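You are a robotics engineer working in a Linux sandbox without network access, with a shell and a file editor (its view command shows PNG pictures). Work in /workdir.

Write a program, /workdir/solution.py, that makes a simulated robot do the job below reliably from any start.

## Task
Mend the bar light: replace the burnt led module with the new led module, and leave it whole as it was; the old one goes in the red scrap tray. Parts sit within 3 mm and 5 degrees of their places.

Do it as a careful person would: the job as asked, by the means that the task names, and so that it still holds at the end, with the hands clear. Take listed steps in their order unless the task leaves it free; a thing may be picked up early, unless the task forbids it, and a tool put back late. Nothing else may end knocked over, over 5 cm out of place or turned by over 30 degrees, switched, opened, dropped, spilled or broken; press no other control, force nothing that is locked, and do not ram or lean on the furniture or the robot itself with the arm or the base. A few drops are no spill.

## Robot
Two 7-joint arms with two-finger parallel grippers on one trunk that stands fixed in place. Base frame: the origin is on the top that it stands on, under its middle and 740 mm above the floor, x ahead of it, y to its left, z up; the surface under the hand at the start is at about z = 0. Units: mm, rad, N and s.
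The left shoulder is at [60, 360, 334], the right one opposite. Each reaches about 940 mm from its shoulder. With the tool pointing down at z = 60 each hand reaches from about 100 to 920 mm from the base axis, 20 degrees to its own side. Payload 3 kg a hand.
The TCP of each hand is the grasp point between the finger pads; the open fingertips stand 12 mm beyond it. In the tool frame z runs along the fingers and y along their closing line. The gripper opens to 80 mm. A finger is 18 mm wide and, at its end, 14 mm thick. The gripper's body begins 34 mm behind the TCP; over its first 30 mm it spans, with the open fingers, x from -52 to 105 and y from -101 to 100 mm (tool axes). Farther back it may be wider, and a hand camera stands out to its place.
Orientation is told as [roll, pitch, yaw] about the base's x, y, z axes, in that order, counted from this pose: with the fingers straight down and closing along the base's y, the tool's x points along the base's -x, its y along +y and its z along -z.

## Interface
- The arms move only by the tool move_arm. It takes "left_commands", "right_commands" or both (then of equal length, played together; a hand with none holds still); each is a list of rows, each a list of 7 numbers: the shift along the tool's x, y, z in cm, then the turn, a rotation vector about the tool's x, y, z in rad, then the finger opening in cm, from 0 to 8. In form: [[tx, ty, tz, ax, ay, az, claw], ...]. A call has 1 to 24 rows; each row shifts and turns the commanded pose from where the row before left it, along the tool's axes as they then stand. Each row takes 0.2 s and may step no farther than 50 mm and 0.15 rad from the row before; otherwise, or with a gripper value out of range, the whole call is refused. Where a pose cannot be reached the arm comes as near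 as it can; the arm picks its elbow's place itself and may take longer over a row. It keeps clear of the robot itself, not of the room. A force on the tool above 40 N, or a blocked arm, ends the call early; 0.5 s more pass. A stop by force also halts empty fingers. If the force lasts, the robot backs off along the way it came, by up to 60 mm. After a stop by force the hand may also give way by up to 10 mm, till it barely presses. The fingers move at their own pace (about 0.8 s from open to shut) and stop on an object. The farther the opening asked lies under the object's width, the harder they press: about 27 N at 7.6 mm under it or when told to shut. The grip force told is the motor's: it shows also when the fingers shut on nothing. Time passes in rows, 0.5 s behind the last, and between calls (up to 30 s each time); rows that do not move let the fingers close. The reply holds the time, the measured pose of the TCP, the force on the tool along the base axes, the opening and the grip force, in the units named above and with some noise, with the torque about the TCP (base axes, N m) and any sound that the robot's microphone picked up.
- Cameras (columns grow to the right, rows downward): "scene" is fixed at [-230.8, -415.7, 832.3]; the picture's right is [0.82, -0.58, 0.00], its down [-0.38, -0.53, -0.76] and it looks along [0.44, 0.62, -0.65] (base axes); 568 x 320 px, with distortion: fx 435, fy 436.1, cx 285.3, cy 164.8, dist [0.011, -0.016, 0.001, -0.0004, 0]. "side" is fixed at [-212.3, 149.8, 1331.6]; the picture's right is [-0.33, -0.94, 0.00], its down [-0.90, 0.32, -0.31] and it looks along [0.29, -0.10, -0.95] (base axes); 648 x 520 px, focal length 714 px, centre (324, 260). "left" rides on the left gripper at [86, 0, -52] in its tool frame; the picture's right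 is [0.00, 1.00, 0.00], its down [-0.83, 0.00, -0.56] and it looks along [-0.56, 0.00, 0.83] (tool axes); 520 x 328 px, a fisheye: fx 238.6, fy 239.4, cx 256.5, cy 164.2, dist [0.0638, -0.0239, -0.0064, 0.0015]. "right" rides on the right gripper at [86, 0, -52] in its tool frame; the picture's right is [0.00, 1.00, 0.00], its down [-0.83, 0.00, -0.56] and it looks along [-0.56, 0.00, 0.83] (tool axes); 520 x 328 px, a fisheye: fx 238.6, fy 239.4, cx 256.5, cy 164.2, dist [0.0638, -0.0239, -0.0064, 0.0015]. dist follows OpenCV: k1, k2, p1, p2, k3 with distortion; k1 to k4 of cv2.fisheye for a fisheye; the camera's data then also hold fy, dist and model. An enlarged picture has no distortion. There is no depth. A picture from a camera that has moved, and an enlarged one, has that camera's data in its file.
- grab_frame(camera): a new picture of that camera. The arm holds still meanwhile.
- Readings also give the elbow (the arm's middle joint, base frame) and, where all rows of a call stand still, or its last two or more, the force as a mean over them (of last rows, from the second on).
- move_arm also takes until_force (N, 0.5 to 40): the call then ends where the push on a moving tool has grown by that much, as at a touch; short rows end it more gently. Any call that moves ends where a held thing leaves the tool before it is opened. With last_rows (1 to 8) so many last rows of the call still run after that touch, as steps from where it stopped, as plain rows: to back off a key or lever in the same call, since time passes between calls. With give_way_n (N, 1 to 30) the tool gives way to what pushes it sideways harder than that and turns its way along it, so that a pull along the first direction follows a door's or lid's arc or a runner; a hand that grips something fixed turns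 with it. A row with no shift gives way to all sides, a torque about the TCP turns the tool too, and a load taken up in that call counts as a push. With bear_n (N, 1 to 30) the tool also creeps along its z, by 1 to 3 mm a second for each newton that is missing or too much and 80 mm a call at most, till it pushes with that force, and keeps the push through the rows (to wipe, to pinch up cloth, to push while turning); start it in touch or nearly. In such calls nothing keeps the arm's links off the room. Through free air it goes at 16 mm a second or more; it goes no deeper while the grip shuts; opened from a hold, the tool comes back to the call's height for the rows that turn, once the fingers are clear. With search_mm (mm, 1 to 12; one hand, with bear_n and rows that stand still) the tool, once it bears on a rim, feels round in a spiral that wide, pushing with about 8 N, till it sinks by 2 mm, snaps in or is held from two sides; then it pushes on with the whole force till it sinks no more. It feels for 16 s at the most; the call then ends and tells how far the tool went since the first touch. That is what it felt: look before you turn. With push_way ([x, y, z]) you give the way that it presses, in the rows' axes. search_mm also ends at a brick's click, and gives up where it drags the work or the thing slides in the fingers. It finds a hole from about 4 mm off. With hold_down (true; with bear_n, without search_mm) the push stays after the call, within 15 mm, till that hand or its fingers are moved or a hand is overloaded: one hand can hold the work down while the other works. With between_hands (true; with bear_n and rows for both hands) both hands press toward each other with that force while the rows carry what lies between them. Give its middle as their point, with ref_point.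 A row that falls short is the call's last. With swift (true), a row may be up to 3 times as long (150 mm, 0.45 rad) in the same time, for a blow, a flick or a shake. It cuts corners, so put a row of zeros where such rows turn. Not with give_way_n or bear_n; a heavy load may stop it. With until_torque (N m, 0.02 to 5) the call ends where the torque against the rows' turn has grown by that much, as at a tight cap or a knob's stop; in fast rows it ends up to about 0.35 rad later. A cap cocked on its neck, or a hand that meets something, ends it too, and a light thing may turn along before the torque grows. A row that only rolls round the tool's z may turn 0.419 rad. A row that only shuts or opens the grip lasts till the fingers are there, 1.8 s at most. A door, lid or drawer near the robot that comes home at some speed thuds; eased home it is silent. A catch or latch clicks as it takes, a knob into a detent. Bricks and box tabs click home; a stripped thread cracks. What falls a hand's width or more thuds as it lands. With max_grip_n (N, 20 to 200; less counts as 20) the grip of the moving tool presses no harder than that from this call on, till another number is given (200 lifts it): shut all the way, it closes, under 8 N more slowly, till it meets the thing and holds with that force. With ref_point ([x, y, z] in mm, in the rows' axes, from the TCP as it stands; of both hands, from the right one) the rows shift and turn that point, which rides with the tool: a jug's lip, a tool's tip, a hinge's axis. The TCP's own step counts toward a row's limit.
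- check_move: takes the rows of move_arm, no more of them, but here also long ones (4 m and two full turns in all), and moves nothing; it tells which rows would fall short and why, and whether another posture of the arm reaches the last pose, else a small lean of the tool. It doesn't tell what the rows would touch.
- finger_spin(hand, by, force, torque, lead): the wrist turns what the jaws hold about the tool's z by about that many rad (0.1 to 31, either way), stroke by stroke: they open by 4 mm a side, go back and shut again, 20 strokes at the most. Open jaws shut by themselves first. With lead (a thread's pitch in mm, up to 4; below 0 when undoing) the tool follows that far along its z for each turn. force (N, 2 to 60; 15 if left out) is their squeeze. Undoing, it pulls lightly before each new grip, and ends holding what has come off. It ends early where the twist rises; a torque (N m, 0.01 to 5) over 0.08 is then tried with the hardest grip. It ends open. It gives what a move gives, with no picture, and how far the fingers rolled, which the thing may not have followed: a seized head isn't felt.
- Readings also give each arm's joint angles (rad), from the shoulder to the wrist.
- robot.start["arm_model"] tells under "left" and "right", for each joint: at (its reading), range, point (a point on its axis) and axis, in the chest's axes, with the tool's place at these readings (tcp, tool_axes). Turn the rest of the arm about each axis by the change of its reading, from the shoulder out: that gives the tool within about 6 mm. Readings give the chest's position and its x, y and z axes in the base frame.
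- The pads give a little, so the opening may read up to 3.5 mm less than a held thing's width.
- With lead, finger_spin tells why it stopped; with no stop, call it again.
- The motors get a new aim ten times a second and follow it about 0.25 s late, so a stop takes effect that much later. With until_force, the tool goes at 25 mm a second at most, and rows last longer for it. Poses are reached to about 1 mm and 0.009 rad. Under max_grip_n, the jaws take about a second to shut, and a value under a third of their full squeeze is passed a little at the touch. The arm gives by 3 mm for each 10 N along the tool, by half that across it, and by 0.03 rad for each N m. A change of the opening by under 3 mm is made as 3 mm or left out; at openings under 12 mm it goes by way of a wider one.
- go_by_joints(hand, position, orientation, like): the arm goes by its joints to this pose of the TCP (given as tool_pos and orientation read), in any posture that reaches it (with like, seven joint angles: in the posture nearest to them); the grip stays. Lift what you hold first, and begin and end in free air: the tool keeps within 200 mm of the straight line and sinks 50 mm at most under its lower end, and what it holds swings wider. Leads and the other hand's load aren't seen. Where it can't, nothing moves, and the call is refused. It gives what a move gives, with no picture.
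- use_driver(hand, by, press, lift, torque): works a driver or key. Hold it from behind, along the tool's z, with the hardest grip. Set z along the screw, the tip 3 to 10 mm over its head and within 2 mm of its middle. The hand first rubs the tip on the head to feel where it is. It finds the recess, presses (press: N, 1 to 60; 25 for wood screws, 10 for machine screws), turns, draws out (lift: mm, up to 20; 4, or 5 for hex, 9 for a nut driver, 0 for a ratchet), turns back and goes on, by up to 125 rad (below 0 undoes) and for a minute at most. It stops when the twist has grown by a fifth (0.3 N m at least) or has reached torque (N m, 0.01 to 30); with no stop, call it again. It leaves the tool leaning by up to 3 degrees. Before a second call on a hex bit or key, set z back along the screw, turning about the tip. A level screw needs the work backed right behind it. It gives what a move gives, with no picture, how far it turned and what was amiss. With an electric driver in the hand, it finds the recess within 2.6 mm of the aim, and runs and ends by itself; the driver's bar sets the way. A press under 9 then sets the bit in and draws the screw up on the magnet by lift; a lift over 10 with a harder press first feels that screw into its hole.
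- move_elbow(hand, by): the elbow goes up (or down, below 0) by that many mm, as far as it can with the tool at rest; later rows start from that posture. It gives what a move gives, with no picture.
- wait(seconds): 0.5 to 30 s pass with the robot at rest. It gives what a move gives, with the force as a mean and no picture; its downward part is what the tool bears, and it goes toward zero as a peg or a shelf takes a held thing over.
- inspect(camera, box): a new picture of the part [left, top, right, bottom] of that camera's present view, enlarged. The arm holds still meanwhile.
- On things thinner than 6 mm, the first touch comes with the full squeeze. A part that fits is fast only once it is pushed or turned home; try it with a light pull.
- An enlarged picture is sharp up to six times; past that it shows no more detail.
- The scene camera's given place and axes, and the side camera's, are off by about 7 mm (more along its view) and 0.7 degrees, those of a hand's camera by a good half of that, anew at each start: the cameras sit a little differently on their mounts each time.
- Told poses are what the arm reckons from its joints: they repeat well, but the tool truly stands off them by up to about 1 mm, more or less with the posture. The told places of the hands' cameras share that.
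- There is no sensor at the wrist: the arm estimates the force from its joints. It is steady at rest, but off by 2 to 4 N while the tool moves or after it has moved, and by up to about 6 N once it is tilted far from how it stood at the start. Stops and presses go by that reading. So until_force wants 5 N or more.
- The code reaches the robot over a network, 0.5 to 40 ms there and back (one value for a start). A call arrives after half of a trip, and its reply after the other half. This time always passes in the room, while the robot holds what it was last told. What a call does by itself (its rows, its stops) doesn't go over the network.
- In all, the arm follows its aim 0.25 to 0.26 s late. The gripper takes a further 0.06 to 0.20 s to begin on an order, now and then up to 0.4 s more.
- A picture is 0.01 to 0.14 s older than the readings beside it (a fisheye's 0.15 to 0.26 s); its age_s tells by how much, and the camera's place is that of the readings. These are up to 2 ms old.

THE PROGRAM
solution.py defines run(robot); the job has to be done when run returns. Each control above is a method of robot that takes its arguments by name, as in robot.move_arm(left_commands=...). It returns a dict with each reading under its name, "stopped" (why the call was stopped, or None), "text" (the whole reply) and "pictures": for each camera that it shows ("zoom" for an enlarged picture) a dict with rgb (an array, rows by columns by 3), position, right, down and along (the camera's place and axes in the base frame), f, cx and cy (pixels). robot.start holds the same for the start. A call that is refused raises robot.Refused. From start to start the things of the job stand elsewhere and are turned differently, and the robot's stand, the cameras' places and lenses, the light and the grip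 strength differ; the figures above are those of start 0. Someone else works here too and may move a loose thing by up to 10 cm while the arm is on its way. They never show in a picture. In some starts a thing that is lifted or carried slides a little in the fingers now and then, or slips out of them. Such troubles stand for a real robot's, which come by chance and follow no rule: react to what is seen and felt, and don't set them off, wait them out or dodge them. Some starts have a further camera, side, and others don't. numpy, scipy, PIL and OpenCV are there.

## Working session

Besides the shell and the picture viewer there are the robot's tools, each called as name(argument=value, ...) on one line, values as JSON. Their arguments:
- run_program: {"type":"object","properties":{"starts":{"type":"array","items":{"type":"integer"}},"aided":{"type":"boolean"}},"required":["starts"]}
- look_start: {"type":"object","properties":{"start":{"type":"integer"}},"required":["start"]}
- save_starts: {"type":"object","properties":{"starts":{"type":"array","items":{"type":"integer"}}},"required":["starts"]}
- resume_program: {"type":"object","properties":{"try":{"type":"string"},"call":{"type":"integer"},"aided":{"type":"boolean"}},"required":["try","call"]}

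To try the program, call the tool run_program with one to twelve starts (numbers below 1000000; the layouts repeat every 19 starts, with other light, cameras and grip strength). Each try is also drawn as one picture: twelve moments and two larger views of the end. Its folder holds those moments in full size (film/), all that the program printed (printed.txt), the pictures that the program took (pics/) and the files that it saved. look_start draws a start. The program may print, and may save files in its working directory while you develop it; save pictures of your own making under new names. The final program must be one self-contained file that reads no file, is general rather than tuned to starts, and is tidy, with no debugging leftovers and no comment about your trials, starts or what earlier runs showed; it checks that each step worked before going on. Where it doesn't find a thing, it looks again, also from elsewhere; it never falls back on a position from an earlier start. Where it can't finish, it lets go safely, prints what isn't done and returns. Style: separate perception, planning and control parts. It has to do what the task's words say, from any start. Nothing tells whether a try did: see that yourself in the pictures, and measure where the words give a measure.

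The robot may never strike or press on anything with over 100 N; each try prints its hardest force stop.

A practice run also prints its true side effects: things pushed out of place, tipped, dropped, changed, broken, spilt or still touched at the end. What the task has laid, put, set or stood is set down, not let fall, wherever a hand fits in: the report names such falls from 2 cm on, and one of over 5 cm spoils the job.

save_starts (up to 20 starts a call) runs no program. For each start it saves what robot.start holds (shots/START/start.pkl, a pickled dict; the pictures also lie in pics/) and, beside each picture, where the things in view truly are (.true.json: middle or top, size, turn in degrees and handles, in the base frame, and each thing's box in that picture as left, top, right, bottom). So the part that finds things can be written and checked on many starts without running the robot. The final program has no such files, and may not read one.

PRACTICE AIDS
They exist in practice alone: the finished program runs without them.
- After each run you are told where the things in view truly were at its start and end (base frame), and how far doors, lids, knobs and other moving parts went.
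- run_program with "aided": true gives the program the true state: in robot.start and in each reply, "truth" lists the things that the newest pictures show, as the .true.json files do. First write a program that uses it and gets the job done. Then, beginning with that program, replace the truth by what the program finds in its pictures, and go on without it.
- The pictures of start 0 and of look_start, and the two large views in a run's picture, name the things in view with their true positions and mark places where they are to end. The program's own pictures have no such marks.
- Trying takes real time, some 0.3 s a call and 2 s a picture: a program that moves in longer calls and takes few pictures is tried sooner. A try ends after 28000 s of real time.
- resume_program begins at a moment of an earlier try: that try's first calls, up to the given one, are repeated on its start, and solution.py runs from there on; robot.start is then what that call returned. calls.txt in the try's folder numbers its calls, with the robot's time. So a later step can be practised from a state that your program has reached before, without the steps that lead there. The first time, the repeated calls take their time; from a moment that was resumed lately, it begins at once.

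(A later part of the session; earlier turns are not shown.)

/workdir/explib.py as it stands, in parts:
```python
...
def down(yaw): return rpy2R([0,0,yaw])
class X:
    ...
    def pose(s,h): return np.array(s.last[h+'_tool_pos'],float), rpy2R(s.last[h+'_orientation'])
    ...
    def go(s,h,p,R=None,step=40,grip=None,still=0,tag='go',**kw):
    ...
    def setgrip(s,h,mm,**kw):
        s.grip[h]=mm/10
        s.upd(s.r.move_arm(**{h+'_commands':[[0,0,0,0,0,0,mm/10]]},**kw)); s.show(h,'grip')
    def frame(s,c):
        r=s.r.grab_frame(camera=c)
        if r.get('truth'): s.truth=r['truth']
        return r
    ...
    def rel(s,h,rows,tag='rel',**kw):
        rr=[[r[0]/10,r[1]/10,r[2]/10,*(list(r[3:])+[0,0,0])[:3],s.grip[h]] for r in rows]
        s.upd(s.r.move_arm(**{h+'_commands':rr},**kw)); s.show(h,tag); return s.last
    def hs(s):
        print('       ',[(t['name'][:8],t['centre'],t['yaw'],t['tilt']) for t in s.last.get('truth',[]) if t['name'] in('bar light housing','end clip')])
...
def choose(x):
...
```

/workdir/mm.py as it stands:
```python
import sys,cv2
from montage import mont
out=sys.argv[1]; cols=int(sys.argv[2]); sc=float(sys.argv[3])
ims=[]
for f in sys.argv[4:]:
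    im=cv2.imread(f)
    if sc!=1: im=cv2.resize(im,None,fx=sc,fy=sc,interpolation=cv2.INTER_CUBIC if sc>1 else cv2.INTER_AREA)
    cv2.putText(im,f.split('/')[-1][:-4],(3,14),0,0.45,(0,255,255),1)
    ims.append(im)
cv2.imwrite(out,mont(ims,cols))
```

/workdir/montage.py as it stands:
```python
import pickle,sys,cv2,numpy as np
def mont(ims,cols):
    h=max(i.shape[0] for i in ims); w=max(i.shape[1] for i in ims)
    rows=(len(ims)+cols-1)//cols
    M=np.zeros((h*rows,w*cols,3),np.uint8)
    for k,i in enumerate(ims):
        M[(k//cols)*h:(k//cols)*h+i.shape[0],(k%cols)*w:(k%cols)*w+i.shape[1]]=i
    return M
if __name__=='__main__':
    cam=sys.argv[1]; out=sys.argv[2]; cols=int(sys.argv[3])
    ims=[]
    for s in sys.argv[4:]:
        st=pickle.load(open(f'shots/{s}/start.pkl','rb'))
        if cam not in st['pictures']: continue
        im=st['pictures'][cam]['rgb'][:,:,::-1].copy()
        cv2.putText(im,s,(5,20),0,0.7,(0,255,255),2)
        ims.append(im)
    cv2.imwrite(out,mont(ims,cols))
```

```bash
cd /workdir; cat > pp.sh <<'E'
#!/bin/bash
sed 's/stop None//; s/\[\] \[\]//; s/, /,/g; s/ right / R /; s/ left / L /' $1/printed.txt | cut -c1-${2:-170}
E
chmod +x pp.sh; ./pp.sh runs/005_start0 | head -62
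```

```text
go t 2.7 L [400.9,558.8,399.6] [0.0,0.0,0.002] F [-1.1,-0.9,0.0] T [0.16,-0.14,0.06] o 80.1 0.1  
go t 4.0 R [395.7,-108.1,370.2] [0.0,-0.002,0.0] F [-1.4,1.5,-0.5] T [-0.27,-0.11,0.0] o 80.1 0.1  
go t 5.9 R [301.6,61.9,349.4] [0.003,0.0,0.937] F [-0.5,0.3,-0.5] T [-0.01,-0.16,0.0] o 80.1 0.0  
go t 7.8 R [241.2,61.3,200.7] [0.002,0.005,1.873] F [-0.4,0.5,0.1] T [-0.1,-0.19,0.04] o 80.1 0.1  
go t 9.4 R [210.8,160.7,99.5] [0.0,-0.001,1.869] F [-0.2,1.0,-0.7] T [-0.2,-0.02,0.07] o 60.0 0.1  
go t 10.7 R [212.0,159.3,58.3] [-0.002,-0.003,1.869] F [-0.2,-0.6,0.6] T [-0.03,0.08,0.16] o 60.0 0.1  
go t 11.6 R [210.6,160.5,58.5] [-0.002,-0.003,1.869] F [0.0,-0.7,0.5] T [-0.02,0.14,0.06] o 60.0 0.0  
grip t 13.5 R [210.6,160.5,58.5] [-0.002,-0.004,1.871] F [-0.3,-0.6,0.7] T [-0.04,0.11,0.07] o 43.9 16.1  
up t 15.3 R [210.5,160.3,59.0] [0.0,-0.005,1.871] F [-0.7,-0.5,-1.4] T [0.02,0.07,0.04] o 43.9 16.0  
up t 16.5 R [210.8,160.1,59.4] [0.0,-0.007,1.871] F [-0.6,-1.0,-1.8] T [0.02,0.06,0.04] o 43.9 16.4  
up t 17.6 R [210.5,159.9,60.3] [0.0,-0.007,1.871] F [-0.3,-1.4,-2.4] T [0.09,0.1,0.1] o 43.9 16.2  
up t 18.7 R [210.8,160.2,62.1] [0.0,-0.007,1.871] F [-0.6,-0.4,-5.6] T [0.19,0.08,0.05] o 43.9 15.6  
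up t 19.8 R [210.8,160.1,62.5] [0.0,-0.007,1.871] F [-0.4,-0.9,-5.9] T [0.21,0.07,0.06] o 43.9 16.2  
up t 20.9 R [210.9,160.1,63.9] [0.0,-0.007,1.871] F [-0.8,-0.8,-5.4] T [0.14,0.13,0.07] o 43.9 16.3  
up t 22.1 R [210.0,160.4,64.5] [0.0,-0.007,1.873] F [-0.1,-0.6,-5.4] T [0.13,0.09,0.12] o 43.9 15.8  
up t 23.9 R [209.8,160.7,65.8] [-0.002,-0.004,1.871] F [0.2,0.1,0.3] T [-0.05,0.05,0.1] o 43.9 16.1  ['heard: pop'] []
up t 25.1 R [210.0,160.5,66.8] [-0.002,-0.004,1.871] F [0.1,-0.2,0.2] T [-0.02,-0.01,0.06] o 43.9 16.3  
up t 26.2 R [210.0,160.6,67.7] [-0.002,-0.004,1.871] F [-0.3,-0.4,0.0] T [-0.05,-0.03,0.05] o 43.9 16.5  
        [('bar ligh',[241.0,63.0,26.0],-73.0,0),('end clip',[210.0,160.0,61.0],-73.0,1),('end clip',[271.0,-36.0,52.0],-73.0,0)]
dn t 27.3 R [210.1,160.5,66.0] [-0.002,-0.004,1.871] F [-0.5,-0.6,0.6] T [0.04,-0.04,0.02] o 43.9 16.3  
dn t 28.4 R [209.9,160.9,64.2] [-0.002,-0.004,1.871] F [-0.1,0.1,1.8] T [0.14,0.04,0.14] o 43.9 16.1  
dn t 29.5 R [210.4,160.6,62.0] [-0.002,-0.004,1.871] F [-0.5,0.3,1.7] T [0.03,-0.03,0.09] o 43.9 15.9  
dn t 30.6 R [210.7,160.7,60.1] [-0.002,-0.004,1.871] F [-0.7,-0.1,1.4] T [-0.02,-0.01,0.08] o 43.9 16.4  
dn t 31.8 R [210.7,160.8,59.8] [-0.002,-0.002,1.871] F [-0.4,-0.1,3.2] T [-0.1,-0.04,0.07] o 43.9 15.7  
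dn t 32.9 R [210.8,160.8,59.7] [-0.002,-0.002,1.871] F [-0.3,-0.4,4.2] T [-0.12,-0.03,0.06] o 43.9 16.2  
dn t 34.0 R [210.7,160.9,59.6] [-0.002,-0.002,1.871] F [-0.8,-1.2,6.7] T [-0.14,-0.04,0.06] o 43.9 16.5  
dn t 35.1 R [210.6,161.0,59.4] [-0.002,-0.002,1.871] F [-0.9,-2.4,9.0] T [-0.16,0.0,0.09] o 43.9 16.3  
dn t 36.2 R [210.6,161.1,59.3] [-0.002,-0.002,1.871] F [-1.2,-3.4,11.3] T [-0.18,-0.01,0.07] o 43.9 16.4  
dn t 37.4 R [210.6,161.1,59.2] [-0.002,-0.002,1.871] F [-1.5,-4.4,14.0] T [-0.21,0.0,0.08] o 43.9 16.2  
dn t 38.5 R [210.6,161.1,59.1] [-0.002,-0.002,1.871] F [-1.9,-5.6,16.4] T [-0.2,-0.01,0.07] o 43.9 16.2  
dn t 39.6 R [210.5,161.2,58.4] [0.0,-0.002,1.871] F [-1.9,-5.6,16.6] T [-0.13,0.09,0.07] o 43.9 16.3  ['heard: snap'] []
dn t 40.7 R [210.5,161.2,58.3] [-0.002,-0.004,1.871] F [-2.0,-6.6,18.7] T [-0.09,0.1,0.07] o 43.9 16.4  
dn t 41.8 R [210.6,161.4,58.0] [-0.002,-0.004,1.871] F [-2.1,-7.4,20.7] T [-0.09,0.1,0.05] o 43.9 16.1  
        [('bar ligh',[241.0,62.0,26.0],-73.0,0),('end clip',[210.0,161.0,52.0],-73.0,0),('end clip',[272.0,-36.0,52.0],-73.0,0)]
up t 42.9 R [210.1,160.9,58.0] [-0.002,-0.005,1.871] F [0.1,1.7,1.3] T [0.01,0.05,0.07] o 43.9 15.7  
up t 44.0 R [210.5,160.1,57.9] [0.0,-0.005,1.871] F [-1.2,1.0,-1.5] T [-0.08,0.05,0.01] o 43.9 16.4  
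up t 45.2 R [210.6,160.0,58.4] [0.0,-0.005,1.869] F [-0.5,0.0,-3.9] T [0.02,-0.01,-0.03] o 43.9 16.4  
up t 46.3 R [210.7,160.1,60.1] [0.0,-0.007,1.871] F [-0.1,-0.2,-4.5] T [-0.04,0.01,-0.04] o 43.9 15.9  
up t 47.4 R [210.1,160.5,60.5] [0.0,-0.007,1.871] F [0.5,-0.2,-5.2] T [0.06,0.02,0.02] o 43.9 15.7  
up t 48.5 R [209.9,160.7,61.7] [0.0,-0.007,1.873] F [0.7,-0.1,-5.3] T [0.04,0.01,0.01] o 43.9 16.6  
up t 49.6 R [210.2,160.8,62.5] [0.0,-0.007,1.871] F [-0.4,0.4,-5.3] T [0.0,-0.06,-0.08] o 43.9 15.8  
        [('bar ligh',[240.0,63.0,29.0],-73.0,1),('end clip',[210.0,160.0,56.0],-73.0,1),('end clip',[271.0,-36.0,52.0],-73.0,1)]
dn t 51.2 R [211.1,161.0,58.2] [0.0,0.0,1.87] F [-1.3,1.8,-0.8] T [-0.29,-0.1,0.07] o 43.9 16.2  
grip t 52.1 R [211.1,161.0,58.2] [0.0,0.0,1.87] F [-1.0,0.9,0.3] T [-0.16,-0.12,0.11] o 59.8 0.0  
go t 53.0 R [210.1,159.4,99.6] [0.0,0.0,1.87] F [-0.1,1.3,-2.0] T [-0.07,-0.04,-0.02] o 59.8 0.1  
go t 54.7 R [273.0,-36.8,100.8] [-0.002,-0.004,1.872] F [-0.7,1.4,-0.7] T [-0.23,-0.05,0.03] o 59.8 0.0  
go t 56.0 R [271.5,-36.6,57.5] [0.002,0.005,1.875] F [-1.8,0.9,-1.1] T [-0.14,-0.05,0.14] o 59.8 0.0  
go t 57.0 R [271.7,-36.3,58.7] [0.002,0.005,1.875] F [-1.4,1.0,-1.4] T [-0.16,-0.14,0.14] o 59.8 0.1  
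grip t 58.4 R [271.8,-36.4,58.5] [0.002,0.005,1.869] F [-1.9,1.6,-0.9] T [-0.15,-0.23,0.11] o 43.7 26.9  ['heard: pop'] []
up t 59.5 R [271.6,-36.3,59.7] [0.002,0.005,1.869] F [-2.2,0.8,1.3] T [-0.02,-0.07,0.19] o 43.7 26.9  
up t 60.6 R [271.6,-36.3,59.7] [0.002,0.005,1.869] F [-1.4,0.8,-0.9] T [-0.01,-0.08,0.2] o 43.7 27.2  
up t 61.8 R [271.8,-36.5,61.2] [0.002,0.005,1.869] F [-1.7,1.4,-1.8] T [-0.08,-0.05,0.1] o 43.7 26.8  
up t 62.9 R [271.9,-36.3,62.0] [0.002,0.005,1.869] F [-1.3,1.2,-2.0] T [-0.08,-0.08,0.12] o 43.7 26.9  
up t 64.0 R [271.8,-36.3,63.1] [0.002,0.005,1.869] F [-1.6,1.2,-1.5] T [-0.08,-0.09,0.1] o 43.7 27.3  
up t 65.1 R [271.9,-36.5,63.9] [0.002,0.005,1.869] F [-1.8,1.2,-1.6] T [-0.05,-0.17,0.07] o 43.7 26.4  
up t 66.2 R [271.8,-36.4,65.3] [0.002,0.005,1.869] F [-2.3,1.5,-1.9] T [-0.12,-0.21,0.05] o 43.7 26.3  
up t 67.3 R [271.6,-36.5,66.1] [0.002,0.005,1.869] F [-2.6,1.5,-2.0] T [-0.21,-0.29,0.07] o 43.7 27.3  
up t 68.5 R [271.7,-36.4,67.0] [0.002,0.005,1.869] F [-2.2,1.2,-2.4] T [-0.14,-0.25,0.08] o 43.7 27.4  
up t 69.6 R [271.6,-36.5,67.9] [0.002,0.005,1.869] F [-1.9,1.0,-2.4] T [-0.17,-0.16,0.03] o 43.7 27.0  
        [('bar ligh',[241.0,62.0,26.0],-73.0,0),('end clip',[211.0,160.0,52.0],-73.0,0),('end clip',[271.0,-36.0,61.0],-73.0,0)]
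dn t 70.7 R [271.6,-36.4,66.3] [0.002,0.005,1.869] F [-1.4,1.4,-1.4] T [-0.16,-0.14,0.13] o 43.7 27.3  
dn t 71.8 R [271.6,-36.4,64.1] [0.002,0.005,1.869] F [-1.6,1.5,-1.0] T [-0.11,-0.07,0.13] o 43.7 27.2  
```

```bash
cd /workdir; cat > e1.py <<'E'
def run(robot):
    x=X(robot); h,c,yaw=choose(x)
    u=np.array([math.cos(yaw),math.sin(yaw),0]); R=down(yaw)
    x.frame(h)
    S=[[0,0,0]]*2
    for sgn in (1,-1):
        p=c+sgn*103*u
        x.go(h,p+100*Z,R,grip=60,still=2); x.go(h,p+58*Z,R,step=15,still=2); x.frame(h)
        x.setgrip(h,0,max_grip_n=20)
        x.setgrip(h,0,max_grip_n=200)
        tests={'yaw':[0,0,0,0,0,0.012],'roll':[0,0,-.3,0.012,0,0],'pitch+':[0,0,-.2,0,0.02,0],'pitch-':[0,0,-.2,0,-0.02,0],'side':[0,1,0,0,0,0],'along':[1,0,0,0,0,0]}
        for name,d in tests.items():
            x.rel(h,[[0,0,3]]*2+S+[[0,0,-3]]*2+S,'seat')
            n=0
            for k in range(5):
                r=x.rel(h,[d]+S,name); n+=1
                if 'pop' in r['text']: break
            x.hs()
            x.rel(h,[[-a for a in d]]*n+S,'back')
        x.rel(h,[[0,0,3]]*2+S+[[0,0,-3]]*2+S,'seat')
        x.rel(h,[[0,0,-10]]+S,'jerk'); x.hs()
        x.rel(h,[[0,0,5]]*2+S,'back')
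        x.rel(h,[[0,0,3]]*2+S+[[0,0,-3]]*2+S,'seat')
        x.setgrip(h,60); x.go(h,p+100*Z,R)
E
cat explib.py e1.py > solution.py
```

```text
(no output)
```

run_program(starts=[5], aided=true)

```text
start 5: the program ran to its end; ended at 141 s after 100 calls; force stops 0; side effects: none; picture: runs/006_start5/film.png
truly, at the start (base frame, mm): bar light housing middle [209.0, -60.0, 26.0], turned -83.0 degrees; led module middle [240.0, 233.0, 17.0], turned -51.0 degrees; glare frame middle [209.0, -60.0, 25.0], turned -83.0 degrees; opal diffuser middle [209.0, -60.0, 36.0], turned -83.0 degrees; end clip middle [197.0, 42.0, 52.0], turned -83.0 degrees; end clip middle [222.0, -163.0, 52.0], turned -83.0 degrees; scrap top [230.0, -290.0, 4.0], turned -90.0 degrees; leaflet middle [427.0, 25.0, 133.0], turned -94.0 degrees; price list book middle [500.0, -410.0, 8.0], turned -94.0 degrees; red scrap tray middle [230.0, -290.0, 15.0], turned -90.0 degrees; black antistatic tote middle [500.0, 440.0, 28.0], turned -91.0 degrees
truly, at the end (base frame, mm): bar light housing middle [209.0, -60.0, 26.0], turned -83.0 degrees; led module middle [240.0, 233.0, 17.0], turned -51.0 degrees; glare frame middle [210.0, -60.0, 25.0], turned -83.0 degrees; opal diffuser middle [209.0, -61.0, 36.0], turned -84.0 degrees; end clip middle [196.0, 42.0, 52.0], turned -83.0 degrees; end clip middle [221.0, -163.0, 52.0], turned -83.0 degrees; scrap top [230.0, -290.0, 4.0], turned -90.0 degrees; leaflet middle [427.0, 25.0, 133.0], turned -94.0 degrees; red scrap tray middle [230.0, -290.0, 15.0], turned -90.0 degrees; cream tape roll middle [300.0, -700.0, 24.0], turned -90.0 degrees; price list book middle [500.0, -410.0, 8.0], turned -94.0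 degrees
6, 41.9, 58.5] [0.0, 0.005, -1.456] F [-0.6, -0.2, -4.4] T [0.13, 0.04, -0.22] o 43.7 27.9 stop None [] []
side t 121.1 left [199.5, 41.7, 59.2] [0.0, 0.007, -1.449] F [-0.2, 0.1, 3.2] T [0.17, -0.02, -0.08] o 43.7 27.7 stop None ['heard: pop'] []
        [('bar ligh', [211.0, -61.0, 26.0], -84.0, 0), ('end clip', [200.0, 41.0, 53.0], -83.0, 0), ('end clip', [222.0, -163.0, 52.0], -84.0, 0)]
back t 122.6 left [196.8, 41.4, 59.3] [0.0, 0.005, -1.449] F [3.0, -0.4, 4.0] T [0.16, 0.1, -0.11] o 43.7 27.7 stop None [] []
seat t 124.7 left [196.7, 41.7, 58.1] [0.0, 0.003, -1.447] F [0.2, -0.2, 0.0] T [0.01, 0.03, 0.11] o 43.7 28.2 stop None ['heard: snap'] []
along t 125.8 left [196.4, 42.2, 58.1] [0.0, 0.003, -1.447] F [1.6, -2.4, -1.2] T [0.0, 0.03, 0.16] o 43.7 27.9 stop None [] []
along t 126.9 left [196.1, 43.7, 58.0] [0.0, 0.003, -1.447] F [2.2, -1.7, -1.3] T [0.02, 0.12, 0.03] o 43.7 27.7 stop None [] []
along t 128.0 left [195.7, 44.5, 58.1] [0.0, 0.003, -1.447] F [2.0, -1.4, -2.0] T [0.03, 0.1, -0.02] o 43.7 27.5 stop None [] []
along t 129.1 left [195.8, 45.2, 58.0] [0.0, 0.003, -1.449] F [0.5, -2.2, -1.1] T [-0.01, 0.03, 0.04] o 43.7 27.3 stop None [] []
along t 130.2 left [196.1, 46.8, 58.1] [0.0, 0.003, -1.45] F [0.5, -2.1, -1.6] T [0.11, -0.01, 0.0] o 43.7 27.4 stop None [] []
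        [('bar ligh', [208.0, -56.0, 26.0], -83.0, 0), ('end clip', [196.0, 46.0, 52.0], -83.0, 0), ('end clip', [221.0, -158.0, 52.0], -83.0, 0)]
back t 132.1 left [196.0, 42.2, 58.1] [0.0, 0.007, -1.448] F [0.8, 2.3, -1.2] T [0.09, 0.14, -0.06] o 43.7 27.8 stop None [] []
seat t 134.2 left [196.2, 42.0, 58.0] [0.0, 0.005, -1.449] F [1.0, 0.9, -0.2] T [0.01, 0.13, -0.07] o 43.7 27.8 stop None [] []
jerk t 135.3 left [196.5, 42.2, 67.0] [-0.002, 0.014, -1.45] F [1.0, -1.3, -6.2] T [0.3, 0.17, -0.22] o 43.7 27.5 stop None [] []
        [('bar ligh', [209.0, -59.0, 31.0], -83.0, 2), ('end clip', [197.0, 42.0, 61.0], -83.0, 2), ('end clip', [221.0, -163.0, 53.0], -83.0, 2)]
back t 136.7 left [196.5, 42.6, 58.0] [0.0, 0.003, -1.449] F [-0.1, 2.5, -1.5] T [-0.24, 0.06, -0.03] o 43.7 27.9 stop None [] []
seat t 138.8 left [196.6, 42.5, 58.0] [0.0, 0.003, -1.449] F [-0.7, 1.7, 0.5] T [-0.17, 0.05, -0.06] o 43.7 28.3 stop None [] []
grip t 139.9 left [196.6, 42.5, 57.9] [0.0, 0.003, -1.449] F [0.2, 1.2, 0.4] T [-0.09, 0.1, -0.06] o 59.6 0.1 stop None [] []
go t 140.8 left [197.3, 41.4, 100.3] [-0.004, -0.002, -1.45] F [1.1, -0.2, -1.9] T [0.13, 0.1, -0.11] o 59.6 0.0 stop None [] []
```

```bash
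cd /workdir; ./pp.sh runs/006_start5 200 | sed "s/ t [0-9.]* L//; s/ o [0-9. ]*//; s/'bar ligh',//; s/'end clip',//g" | grep -v -E '^(go|back)' | head -88
```

```text
grip [221.7,-163.3,58.3] [0.001,-0.002,-1.447] F [0.5,0.0,-1.4] T [0.05,0.14,-0.05]
grip [221.7,-163.3,58.3] [0.001,-0.002,-1.447] F [0.6,-0.2,-1.5] T [0.06,0.14,-0.04]
seat [221.7,-163.3,58.3] [0.003,-0.002,-1.447] F [0.4,-0.1,-1.4] T [0.04,0.1,-0.07]
yaw [221.8,-163.3,58.2] [0.004,-0.002,-1.456] F [0.6,-0.2,-1.8] T [0.03,0.14,-0.06]['heard: pop'] []
        [([209.0,-60.0,26.0],-83.0,0),([197.0,42.0,52.0],-83.0,0),([222.0,-163.0,52.0],-84.0,0)]
seat [221.7,-163.3,58.3] [0.003,-0.003,-1.447] F [-0.4,0.0,-1.0] T [0.08,0.09,-0.1]['heard: snap'] []
roll [222.3,-163.2,58.7] [-0.009,-0.002,-1.445] F [-0.2,0.3,-0.7] T [0.04,-0.18,0.07]
roll [222.1,-163.3,58.9] [-0.019,-0.002,-1.448] F [1.6,1.4,-0.9] T [0.16,-0.31,-0.06]
roll [222.1,-163.6,59.1] [-0.031,-0.002,-1.45] F [1.4,-0.2,-0.5] T [0.13,-0.17,-0.12]
roll [221.8,-162.9,59.4] [-0.047,-0.002,-1.454] F [-0.3,1.1,-0.2] T [0.21,-0.2,-0.27]
roll [221.9,-163.2,59.5] [-0.051,0.0,-1.452] F [2.1,1.6,-1.0] T [0.09,-0.29,-0.3]
        [([208.0,-60.0,27.0],-83.0,3),([198.0,42.0,53.0],-83.0,3),([221.0,-163.0,53.0],-83.0,3)]
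seat [221.7,-163.7,58.4] [-0.002,-0.002,-1.441] F [0.2,-1.3,-1.3] T [0.32,0.07,0.12]
pitch+ [221.7,-163.8,58.4] [-0.002,0.012,-1.446] F [-0.2,0.0,-1.0] T [-0.05,0.15,0.08]
pitch+ [221.6,-163.9,58.4] [-0.002,0.032,-1.445] F [1.8,-2.3,-1.4] T [-0.11,0.13,-0.05]
pitch+ [221.4,-163.7,58.4] [-0.004,0.058,-1.447] F [0.6,-1.3,-4.5] T [0.03,-0.07,-0.04]
pitch+ [221.4,-163.8,58.7] [-0.002,0.072,-1.447] F [0.0,0.3,-4.9] T [0.05,0.04,-0.01]
pitch+ [221.4,-163.9,58.8] [-0.002,0.089,-1.447] F [-0.3,0.4,-4.7] T [-0.06,-0.02,-0.08]
        [([208.0,-61.0,26.0],-83.0,0),([196.0,42.0,52.0],-83.0,0),([221.0,-163.0,52.0],-83.0,0)]
seat [221.6,-163.7,58.5] [-0.002,0.007,-1.447] F [-0.2,0.0,-0.4] T [0.16,-0.01,0.02]
pitch- [221.5,-163.5,58.7] [-0.002,-0.017,-1.445] F [0.4,-0.9,-0.6] T [0.31,0.16,-0.15]
pitch- [221.5,-163.3,58.6] [-0.002,-0.035,-1.445] F [0.7,-1.2,-0.4] T [0.31,0.05,0.0]
pitch- [221.9,-163.6,58.7] [0.0,-0.056,-1.443] F [-0.8,1.4,-1.5] T [0.28,-0.02,0.0]
pitch- [221.9,-163.5,58.8] [0.0,-0.073,-1.443] F [-0.1,-0.1,-1.5] T [0.18,-0.01,-0.03]
pitch- [221.1,-163.3,58.9] [0.0,-0.092,-1.449] F [-0.4,0.3,-1.6] T [0.21,0.15,0.08]
        [([208.0,-61.0,26.0],-83.0,0),([196.0,41.0,52.0],-83.0,0),([221.0,-163.0,52.0],-83.0,0)]
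seat [221.6,-164.0,58.9] [-0.003,-0.007,-1.445] F [0.6,-2.6,0.0] T [0.09,-0.01,-0.03]
side [222.1,-163.7,58.9] [-0.003,-0.007,-1.445] F [-2.0,-1.9,0.1] T [0.08,-0.01,0.03]
side [223.0,-163.5,59.0] [-0.003,-0.007,-1.442] F [-2.2,-2.0,0.4] T [0.04,0.02,0.06]
side [223.8,-163.5,58.9] [-0.004,-0.005,-1.44] F [-3.1,0.5,1.2] T [0.0,-0.01,0.15]
side [225.4,-163.5,58.9] [-0.004,-0.005,-1.44] F [-1.7,0.0,0.6] T [0.0,0.1,0.11]
side [225.9,-163.2,58.9] [-0.004,-0.005,-1.44] F [-2.3,-1.5,0.3] T [0.09,0.04,0.18]
        [([212.0,-60.0,26.0],-82.0,0),([198.0,42.0,52.0],-82.0,0),([226.0,-162.0,52.0],-82.0,0)]
seat [221.8,-163.5,58.7] [-0.002,-0.004,-1.45] F [1.1,-0.5,-0.8] T [0.08,0.1,-0.16]
along [221.6,-163.2,58.7] [-0.002,-0.005,-1.448] F [2.6,-2.5,-1.2] T [0.08,0.06,-0.14]
along [221.7,-161.9,58.9] [-0.002,-0.006,-1.447] F [2.0,-2.3,-0.7] T [0.04,-0.03,-0.15]
along [221.5,-160.7,58.7] [-0.002,-0.006,-1.447] F [0.8,-3.1,-0.6] T [0.14,0.02,-0.11]
along [221.2,-160.2,58.7] [-0.002,-0.006,-1.447] F [2.2,-3.0,-0.6] T [0.24,-0.04,-0.1]
along [220.9,-159.1,58.9] [-0.002,-0.006,-1.447] F [1.2,-3.1,0.0] T [0.11,0.09,-0.09]
        [([208.0,-57.0,26.0],-83.0,0),([195.0,46.0,52.0],-83.0,0),([221.0,-159.0,52.0],-83.0,0)]
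seat [221.8,-164.1,59.0] [-0.002,-0.003,-1.445] F [1.1,-1.8,1.4] T [0.05,-0.03,-0.08]
jerk [221.6,-163.5,66.8] [-0.003,-0.009,-1.443] F [0.9,-0.4,-7.5] T [-0.05,-0.07,-0.09]
        [([208.0,-62.0,30.0],-83.0,2),([195.0,41.0,52.0],-83.0,2),([221.0,-163.0,60.0],-83.0,2)]
seat [221.6,-163.7,58.9] [-0.004,0.0,-1.445] F [0.5,-0.2,1.6] T [0.34,0.18,0.09]
grip [221.6,-163.5,58.6] [-0.004,0.0,-1.445] F [0.9,-0.7,-1.4] T [0.26,0.17,0.08]
grip [196.3,41.9,58.0] [-0.002,0.007,-1.452] F [-0.3,-0.5,-0.4] T [0.13,0.06,0.0]
grip [196.3,41.9,58.0] [-0.003,0.007,-1.452] F [0.6,-1.2,-1.4] T [0.11,0.05,0.0]
seat [196.3,41.8,58.0] [-0.002,0.007,-1.452] F [0.2,-1.3,-1.3] T [0.1,0.03,0.01]
yaw [196.3,41.9,57.9] [-0.002,0.007,-1.46] F [-0.3,-1.3,-1.1] T [0.21,0.06,-0.02]['heard: pop'] []
        [([209.0,-61.0,26.0],-83.0,0),([197.0,41.0,52.0],-84.0,0),([221.0,-163.0,52.0],-83.0,0)]
seat [196.4,41.8,57.9] [0.0,0.005,-1.452] F [-0.1,-0.2,-1.0] T [0.09,0.13,0.01]['heard: snap'] []
roll [196.7,41.9,58.0] [-0.008,0.003,-1.452] F [0.1,-1.0,-1.1] T [0.28,-0.02,-0.04]
roll [196.6,41.7,58.3] [-0.021,0.004,-1.449] F [-0.1,-0.9,-0.6] T [0.24,-0.11,-0.07]
roll [196.5,42.0,58.7] [-0.037,0.004,-1.445] F [0.0,1.8,-2.6] T [0.14,-0.1,0.0]
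roll [196.5,41.9,59.7] [-0.055,0.004,-1.45] F [-1.3,-0.5,-1.2] T [0.09,-0.06,-0.1]['heard: pop'] []
        [([209.0,-61.0,26.0],-83.0,0),([196.0,41.0,54.0],-83.0,3),([221.0,-163.0,52.0],-83.0,0)]
seat [196.0,42.0,57.9] [0.0,0.0,-1.45] F [0.6,0.4,0.4] T [0.04,0.14,-0.01]['heard: snap'] []
pitch+ [196.1,42.0,57.9] [0.0,0.019,-1.45] F [1.6,-0.8,-0.2] T [-0.03,0.14,-0.03]
pitch+ [196.2,41.9,58.1] [-0.002,0.035,-1.45] F [1.5,0.4,-0.3] T [-0.07,0.09,0.0]
pitch+ [196.1,41.8,58.0] [-0.002,0.058,-1.45] F [1.1,0.1,0.0] T [-0.07,0.14,-0.01]
pitch+ [196.4,41.5,58.4] [-0.002,0.08,-1.451] F [0.6,0.6,-0.7] T [-0.1,0.05,-0.05]
pitch+ [196.4,41.4,58.6] [-0.002,0.096,-1.45] F [1.0,0.3,-0.9] T [-0.11,0.13,-0.09]
        [([209.0,-61.0,27.0],-83.0,0),([196.0,41.0,53.0],-83.0,0),([221.0,-163.0,52.0],-83.0,0)]
seat [196.4,41.5,57.7] [0.002,0.002,-1.45] F [1.1,-1.1,-0.3] T [0.14,0.21,0.02]
pitch- [196.4,42.0,57.8] [-0.002,-0.009,-1.451] F [0.4,0.2,-1.8] T [0.33,0.1,-0.05]
pitch- [196.3,41.0,58.2] [-0.002,-0.033,-1.451] F [1.1,-0.6,-0.6] T [0.26,0.07,-0.03]
pitch- [196.5,41.4,58.1] [-0.002,-0.051,-1.448] F [0.5,-1.1,-1.0] T [0.4,0.12,-0.12]
pitch- [196.6,41.7,58.1] [-0.002,-0.068,-1.45] F [1.3,-2.0,-1.2] T [0.42,0.2,0.04]
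pitch- [196.7,41.3,58.5] [-0.002,-0.091,-1.448] F [0.0,-0.5,-0.5] T [0.29,0.12,-0.15]
        [([209.0,-62.0,26.0],-83.0,0),([197.0,40.0,52.0],-83.0,0),([222.0,-164.0,52.0],-83.0,0)]
seat [196.5,41.5,58.4] [0.0,0.003,-1.449] F [0.6,-1.7,-4.1] T [0.05,0.04,-0.03]
side [197.3,41.9,58.2] [0.0,0.004,-1.452] F [0.5,-1.7,-5.1] T [0.04,0.03,-0.16]
side [198.6,41.9,58.5] [0.0,0.005,-1.456] F [-0.6,-0.2,-4.4] T [0.13,0.04,-0.22]
side [199.5,41.7,59.2] [0.0,0.007,-1.449] F [-0.2,0.1,3.2] T [0.17,-0.02,-0.08]['heard: pop'] []
        [([211.0,-61.0,26.0],-84.0,0),([200.0,41.0,53.0],-83.0,0),([222.0,-163.0,52.0],-84.0,0)]
seat [196.7,41.7,58.1] [0.0,0.003,-1.447] F [0.2,-0.2,0.0] T [0.01,0.03,0.11]['heard: snap'] []
along [196.4,42.2,58.1] [0.0,0.003,-1.447] F [1.6,-2.4,-1.2] T [0.0,0.03,0.16]
along [196.1,43.7,58.0] [0.0,0.003,-1.447] F [2.2,-1.7,-1.3] T [0.02,0.12,0.03]
along [195.7,44.5,58.1] [0.0,0.003,-1.447] F [2.0,-1.4,-2.0] T [0.03,0.1,-0.02]
along [195.8,45.2,58.0] [0.0,0.003,-1.449] F [0.5,-2.2,-1.1] T [-0.01,0.03,0.04]
along [196.1,46.8,58.1] [0.0,0.003,-1.45] F [0.5,-2.1,-1.6] T [0.11,-0.01,0.0]
        [([208.0,-56.0,26.0],-83.0,0),([196.0,46.0,52.0],-83.0,0),([221.0,-158.0,52.0],-83.0,0)]
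seat [196.2,42.0,58.0] [0.0,0.005,-1.449] F [1.0,0.9,-0.2] T [0.01,0.13,-0.07]
jerk [196.5,42.2,67.0] [-0.002,0.014,-1.45] F [1.0,-1.3,-6.2] T [0.3,0.17,-0.22]
        [([209.0,-59.0,31.0],-83.0,2),([197.0,42.0,61.0],-83.0,2),([221.0,-163.0,53.0],-83.0,2)]
seat [196.6,42.5,58.0] [0.0,0.003,-1.449] F [-0.7,1.7,0.5] T [-0.17,0.05,-0.06]
grip [196.6,42.5,57.9] [0.0,0.003,-1.449] F [0.2,1.2,0.4] T [-0.09,0.1,-0.06]
```

```bash
cd /workdir
cat > e1.py <<'E'
import re
def run(robot):
    x=X(robot); h='left'
    x.go('right',[400,-560,400],down(0))
    p,R=x.pose(h); x.go(h,[p[0],p[1],370]); x.go(h,[300,100,350],down(-0.7)); x.go(h,[230,0,200],down(-1.57),still=2)
    for g in (80,40,10):
        x.setgrip(h,g); x.frame(h); robot.inspect(camera=h,box=[60,200,260,328]); robot.inspect(camera=h,box=[260,200,460,328])
    x.setgrip(h,60)
    for z in (31,58,120):
      for yaw in (-270,-240,-210,-180,-150,-120,-90,-60,-30,0,30,60):
        out=[]
        for y in (-200,-150,-100,-50,0,50,100,150,200):
            p,R=x.pose(h); Rt=down(math.radians(yaw))
            rows=[[0,0,0,0,0,-(math.radians(yaw)+1.57),6]]
            rows+=x.rows(h,[240,y,z],Rt,step=1000,frm=(p,Rt))
            rows+=x.rows(h,[20,y,z],Rt,step=10.01,frm=(np.array([240,y,z]),Rt))
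            r=robot.check_move(left_commands=rows)
            m=re.search(r'\(row (\d+): ([^;]*); short by ([\d.]+) mm and ([\d.]+)',r['text'])
            if m:
                k=int(m.group(1)); why=m.group(2); why='B' if 'body' in why else 'O' if 'other' in why else 'J'+why[6] if 'joint' in why else why
                out.append(f"{240-10*(k-2)}{why}+{float(m.group(3)):.0f}")
            else: out.append('ok')
        print(z,yaw,' '.join(f'{o:>9}' for o in out))
    print(r['text'])
E
cat explib.py e1.py > solution.py
```

```text
(no output)
```

run_program(starts=[7])

```text
start 7: the program ran to its end; ended at 20 s after 341 calls; force stops 0; side effects: none; picture: runs/007_start7/film.png
truly, at the start (base frame, mm): bar light housing middle [199.0, -102.0, 26.0], turned -107.0 degrees; led module middle [124.0, 148.0, 17.0], turned -118.0 degrees; glare frame middle [199.0, -102.0, 25.0], turned -107.0 degrees; opal diffuser middle [199.0, -102.0, 36.0], turned -107.0 degrees; end clip middle [229.0, -3.0, 52.0], turned -107.0 degrees; end clip middle [170.0, -200.0, 52.0], turned -107.0 degrees; scrap top [230.0, -390.0, 4.0], turned -90.0 degrees; leaflet middle [466.0, 0.0, 133.0], turned -98.0 degrees; price list book middle [500.0, -510.0, 8.0], turned -94.0 degrees; red scrap tray middle [230.0, -390.0, 15.0], turned -90.0 degrees
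truly, at the end (base frame, mm): bar light housing middle [199.0, -102.0, 26.0], turned -107.0 degrees; led module middle [124.0, 148.0, 17.0], turned -118.0 degrees; glare frame middle [199.0, -102.0, 25.0], turned -107.0 degrees; opal diffuser middle [199.0, -102.0, 36.0], turned -107.0 degrees; end clip middle [229.0, -3.0, 52.0], turned -107.0 degrees; end clip middle [170.0, -200.0, 52.0], turned -107.0 degrees; scrap top [230.0, -390.0, 4.0], turned -90.0 degrees; leaflet middle [466.0, 0.0, 133.0], turned -98.0 degrees; module rest middle [124.0, 148.0, 6.0], turned -28.0 degrees; price list book middle [500.0, -510.0, 8.0], turned -94.0 degrees; red scrap tray middle [230.0, -390.0, 15.0], turned -90.0 degrees
240B+69
58 -240   170B+10    40B+10    40B+10     60B+9     90B+9    110B+6        ok   240B+19   240B+69
58 -210    180B+9    30B+10    40B+10    60B+10     70B+5     80B+6     80B+4   160J4+8  240J4+34
58 -180    160B+4     40B+9     40B+9     60B+4     70B+4    50B+13     40B+8   160J4+8   230J4+4
58 -150    140O+9    40B+10     80B+6     80B+4     70B+6     60B+5        ok   160J4+8   230J4+4
58 -120    140O+8    40B+10     50B+9    110B+8     90B+5    50B+12        ok   160J4+8   230J4+4
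58 -90    140O+6    40B+10    50B+10     90B+6    120B+5     70B+9        ok   160J4+8   230J4+4
58 -60    170B+6    40B+10     70B+9     60B+8     90B+8    110B+6        ok   160J4+8   230J4+4
58 -30   180B+10    30B+10     40B+9    110B+4     70B+4     80B+6     80B+4   160J4+8   230J4+4
58 0   150B+11    50B+10    60B+10     60B+9   110B+13    50B+13     40B+5   160J4+8   230J4+4
58 30   180B+10    70B+10   110B+10   100B+10     70B+4    110B+4        ok   160J4+8   230J4+4
58 60   190B+11   120B+10    130B+8   130B+10    150B+6    110B+9     70B+5   160J4+8   230J4+4
120 -270    160O+4        ok    100B+8     50B+7    100B+6     50B+9    150B+9   230B+10   240B+56
120 -240    160O+4    30B+10    60B+10    50B+10    60B+11     90B+6        ok   230B+10   240B+56
120 -210    160O+5     30B+9     50B+8    30B+10     50B+4    50B+10    40B+12   200J4+9  240J4+36
120 -180    160O+4    30B+10    50B+10     50B+9     50B+7     20B+6        ok   210J4+4  240J4+30
120 -150    160O+4     30B+9     50B+9     60B+8     50B+5    30B+10        ok   200J4+9  240J4+30
120 -120   150O+13    30B+10    50B+10    90B+10    50B+11    30B+10        ok   200J4+9  240J4+30
120 -90   150O+12    40B+10    60B+10     60B+7    100B+6        ok        ok   210J4+4  240J4+30
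120 -60   150O+13    30B+10    60B+10    50B+10    50B+13     90B+6        ok   210J4+4  240J4+30
120 -30   150O+13    30B+10     50B+9    90B+10     30B+5    50B+10    40B+11   200J4+9  240J4+30
120 0   150O+11    30B+10    50B+10    20B+10    100B+9     20B+6        ok   210J4+4  240J4+30
120 30   150O+13    60B+11    90B+10     90B+5     30B+8    90B+10        ok   210J4+4  240J4+30
120 60   240O+31   120B+10   120B+10    130B+8   120B+10     40B+9    50B+11   200J4+9  240J4+30
left hand would fall short: row 2, 3, 4, 5, 6, 7, 8, 9, 10, 11, 12, 13, 14, 15, 16, 17, 18, 19, 20, 21, 22, 23, 24 (row 2: joint 4 at its end (1 is at the shoulder); short by 30.0 mm and 0.0 rad; another posture of the arm reaches the last pose)
```

```bash
cd /workdir; grep -E '^(31|58) ' runs/007_start7/printed.txt | head -14; P=runs/007_start7/pics; ls $P | grep png | tr '\n' ' '; F=$(ls $P/*zoom.png | head -4); python3 mm.py v/a.png 2 1.6 $F; cat $(ls $P/*zoom.json | head -1)
```

```text
31 -270   150B+13    80B+10   100B+10    110B+4    130B+4    100B+9   170B+10  240J4+62   240B+78
31 -240   170B+10    40B+10    40B+10     70B+9   100B+10    120B+6        ok        ok   240B+78
31 -210    180B+9    30B+10     40B+6    60B+11     80B+5    80B+13     80B+9        ok  240J3+24
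31 -180    160B+4     40B+9    50B+10     60B+4     80B+6     60B+4     50B+4        ok   150B+13
31 -150   110B+11    30B+10    80B+10     80B+9     80B+5    60B+10        ok        ok   180B+11
31 -120    100O+9     40B+9    40B+10    120B+6    90B+11    60B+11        ok        ok   170B+12
31 -90    100O+9    40B+10    40B+10    100B+8    130B+5     90B+9        ok     90B+9    160B+4
31 -60    170B+5    40B+10    100B+9     80B+9    100B+5    120B+6        ok        ok   190B+13
31 -30   180B+10    30B+10    40B+10    120B+9     80B+9    80B+10     80B+9        ok    190B+5
31 0   150B+11    50B+10    60B+10    60B+10    130B+8     60B+4    60J4+8        ok    160B+5
31 30   180B+10    70B+13   120B+10    110B+9    80B+13    120B+9        ok        ok   180B+11
31 60   190B+10    120B+6    130B+9   130B+10   140B+12   150B+10    80B+11        ok    180B+4
58 -270   150B+13    80B+12    110B+9     80B+8    120B+6     70B+9    230B+7   240B+19   240B+69
58 -240   170B+10    40B+10    40B+10     60B+9     90B+9    110B+6        ok   240B+19   240B+69
000_left.png 000_right.png 000_scene.png 000_side.png 007_left.png 008_zoom.png 009_zoom.png 011_left.png 012_zoom.png 013_zoom.png 015_left.png 016_zoom.png 017_zoom.png {"position": [229.3, 86.2, 251.9], "right": [1.0, -0.0013, -0.0009], "down": [-0.0006, -0.83, 0.5578], "along": [-0.0015, -0.5578, -0.83], "f": 396.7, "cx": 513.1, "cy": 16.7, "age_s": 0.186}
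```

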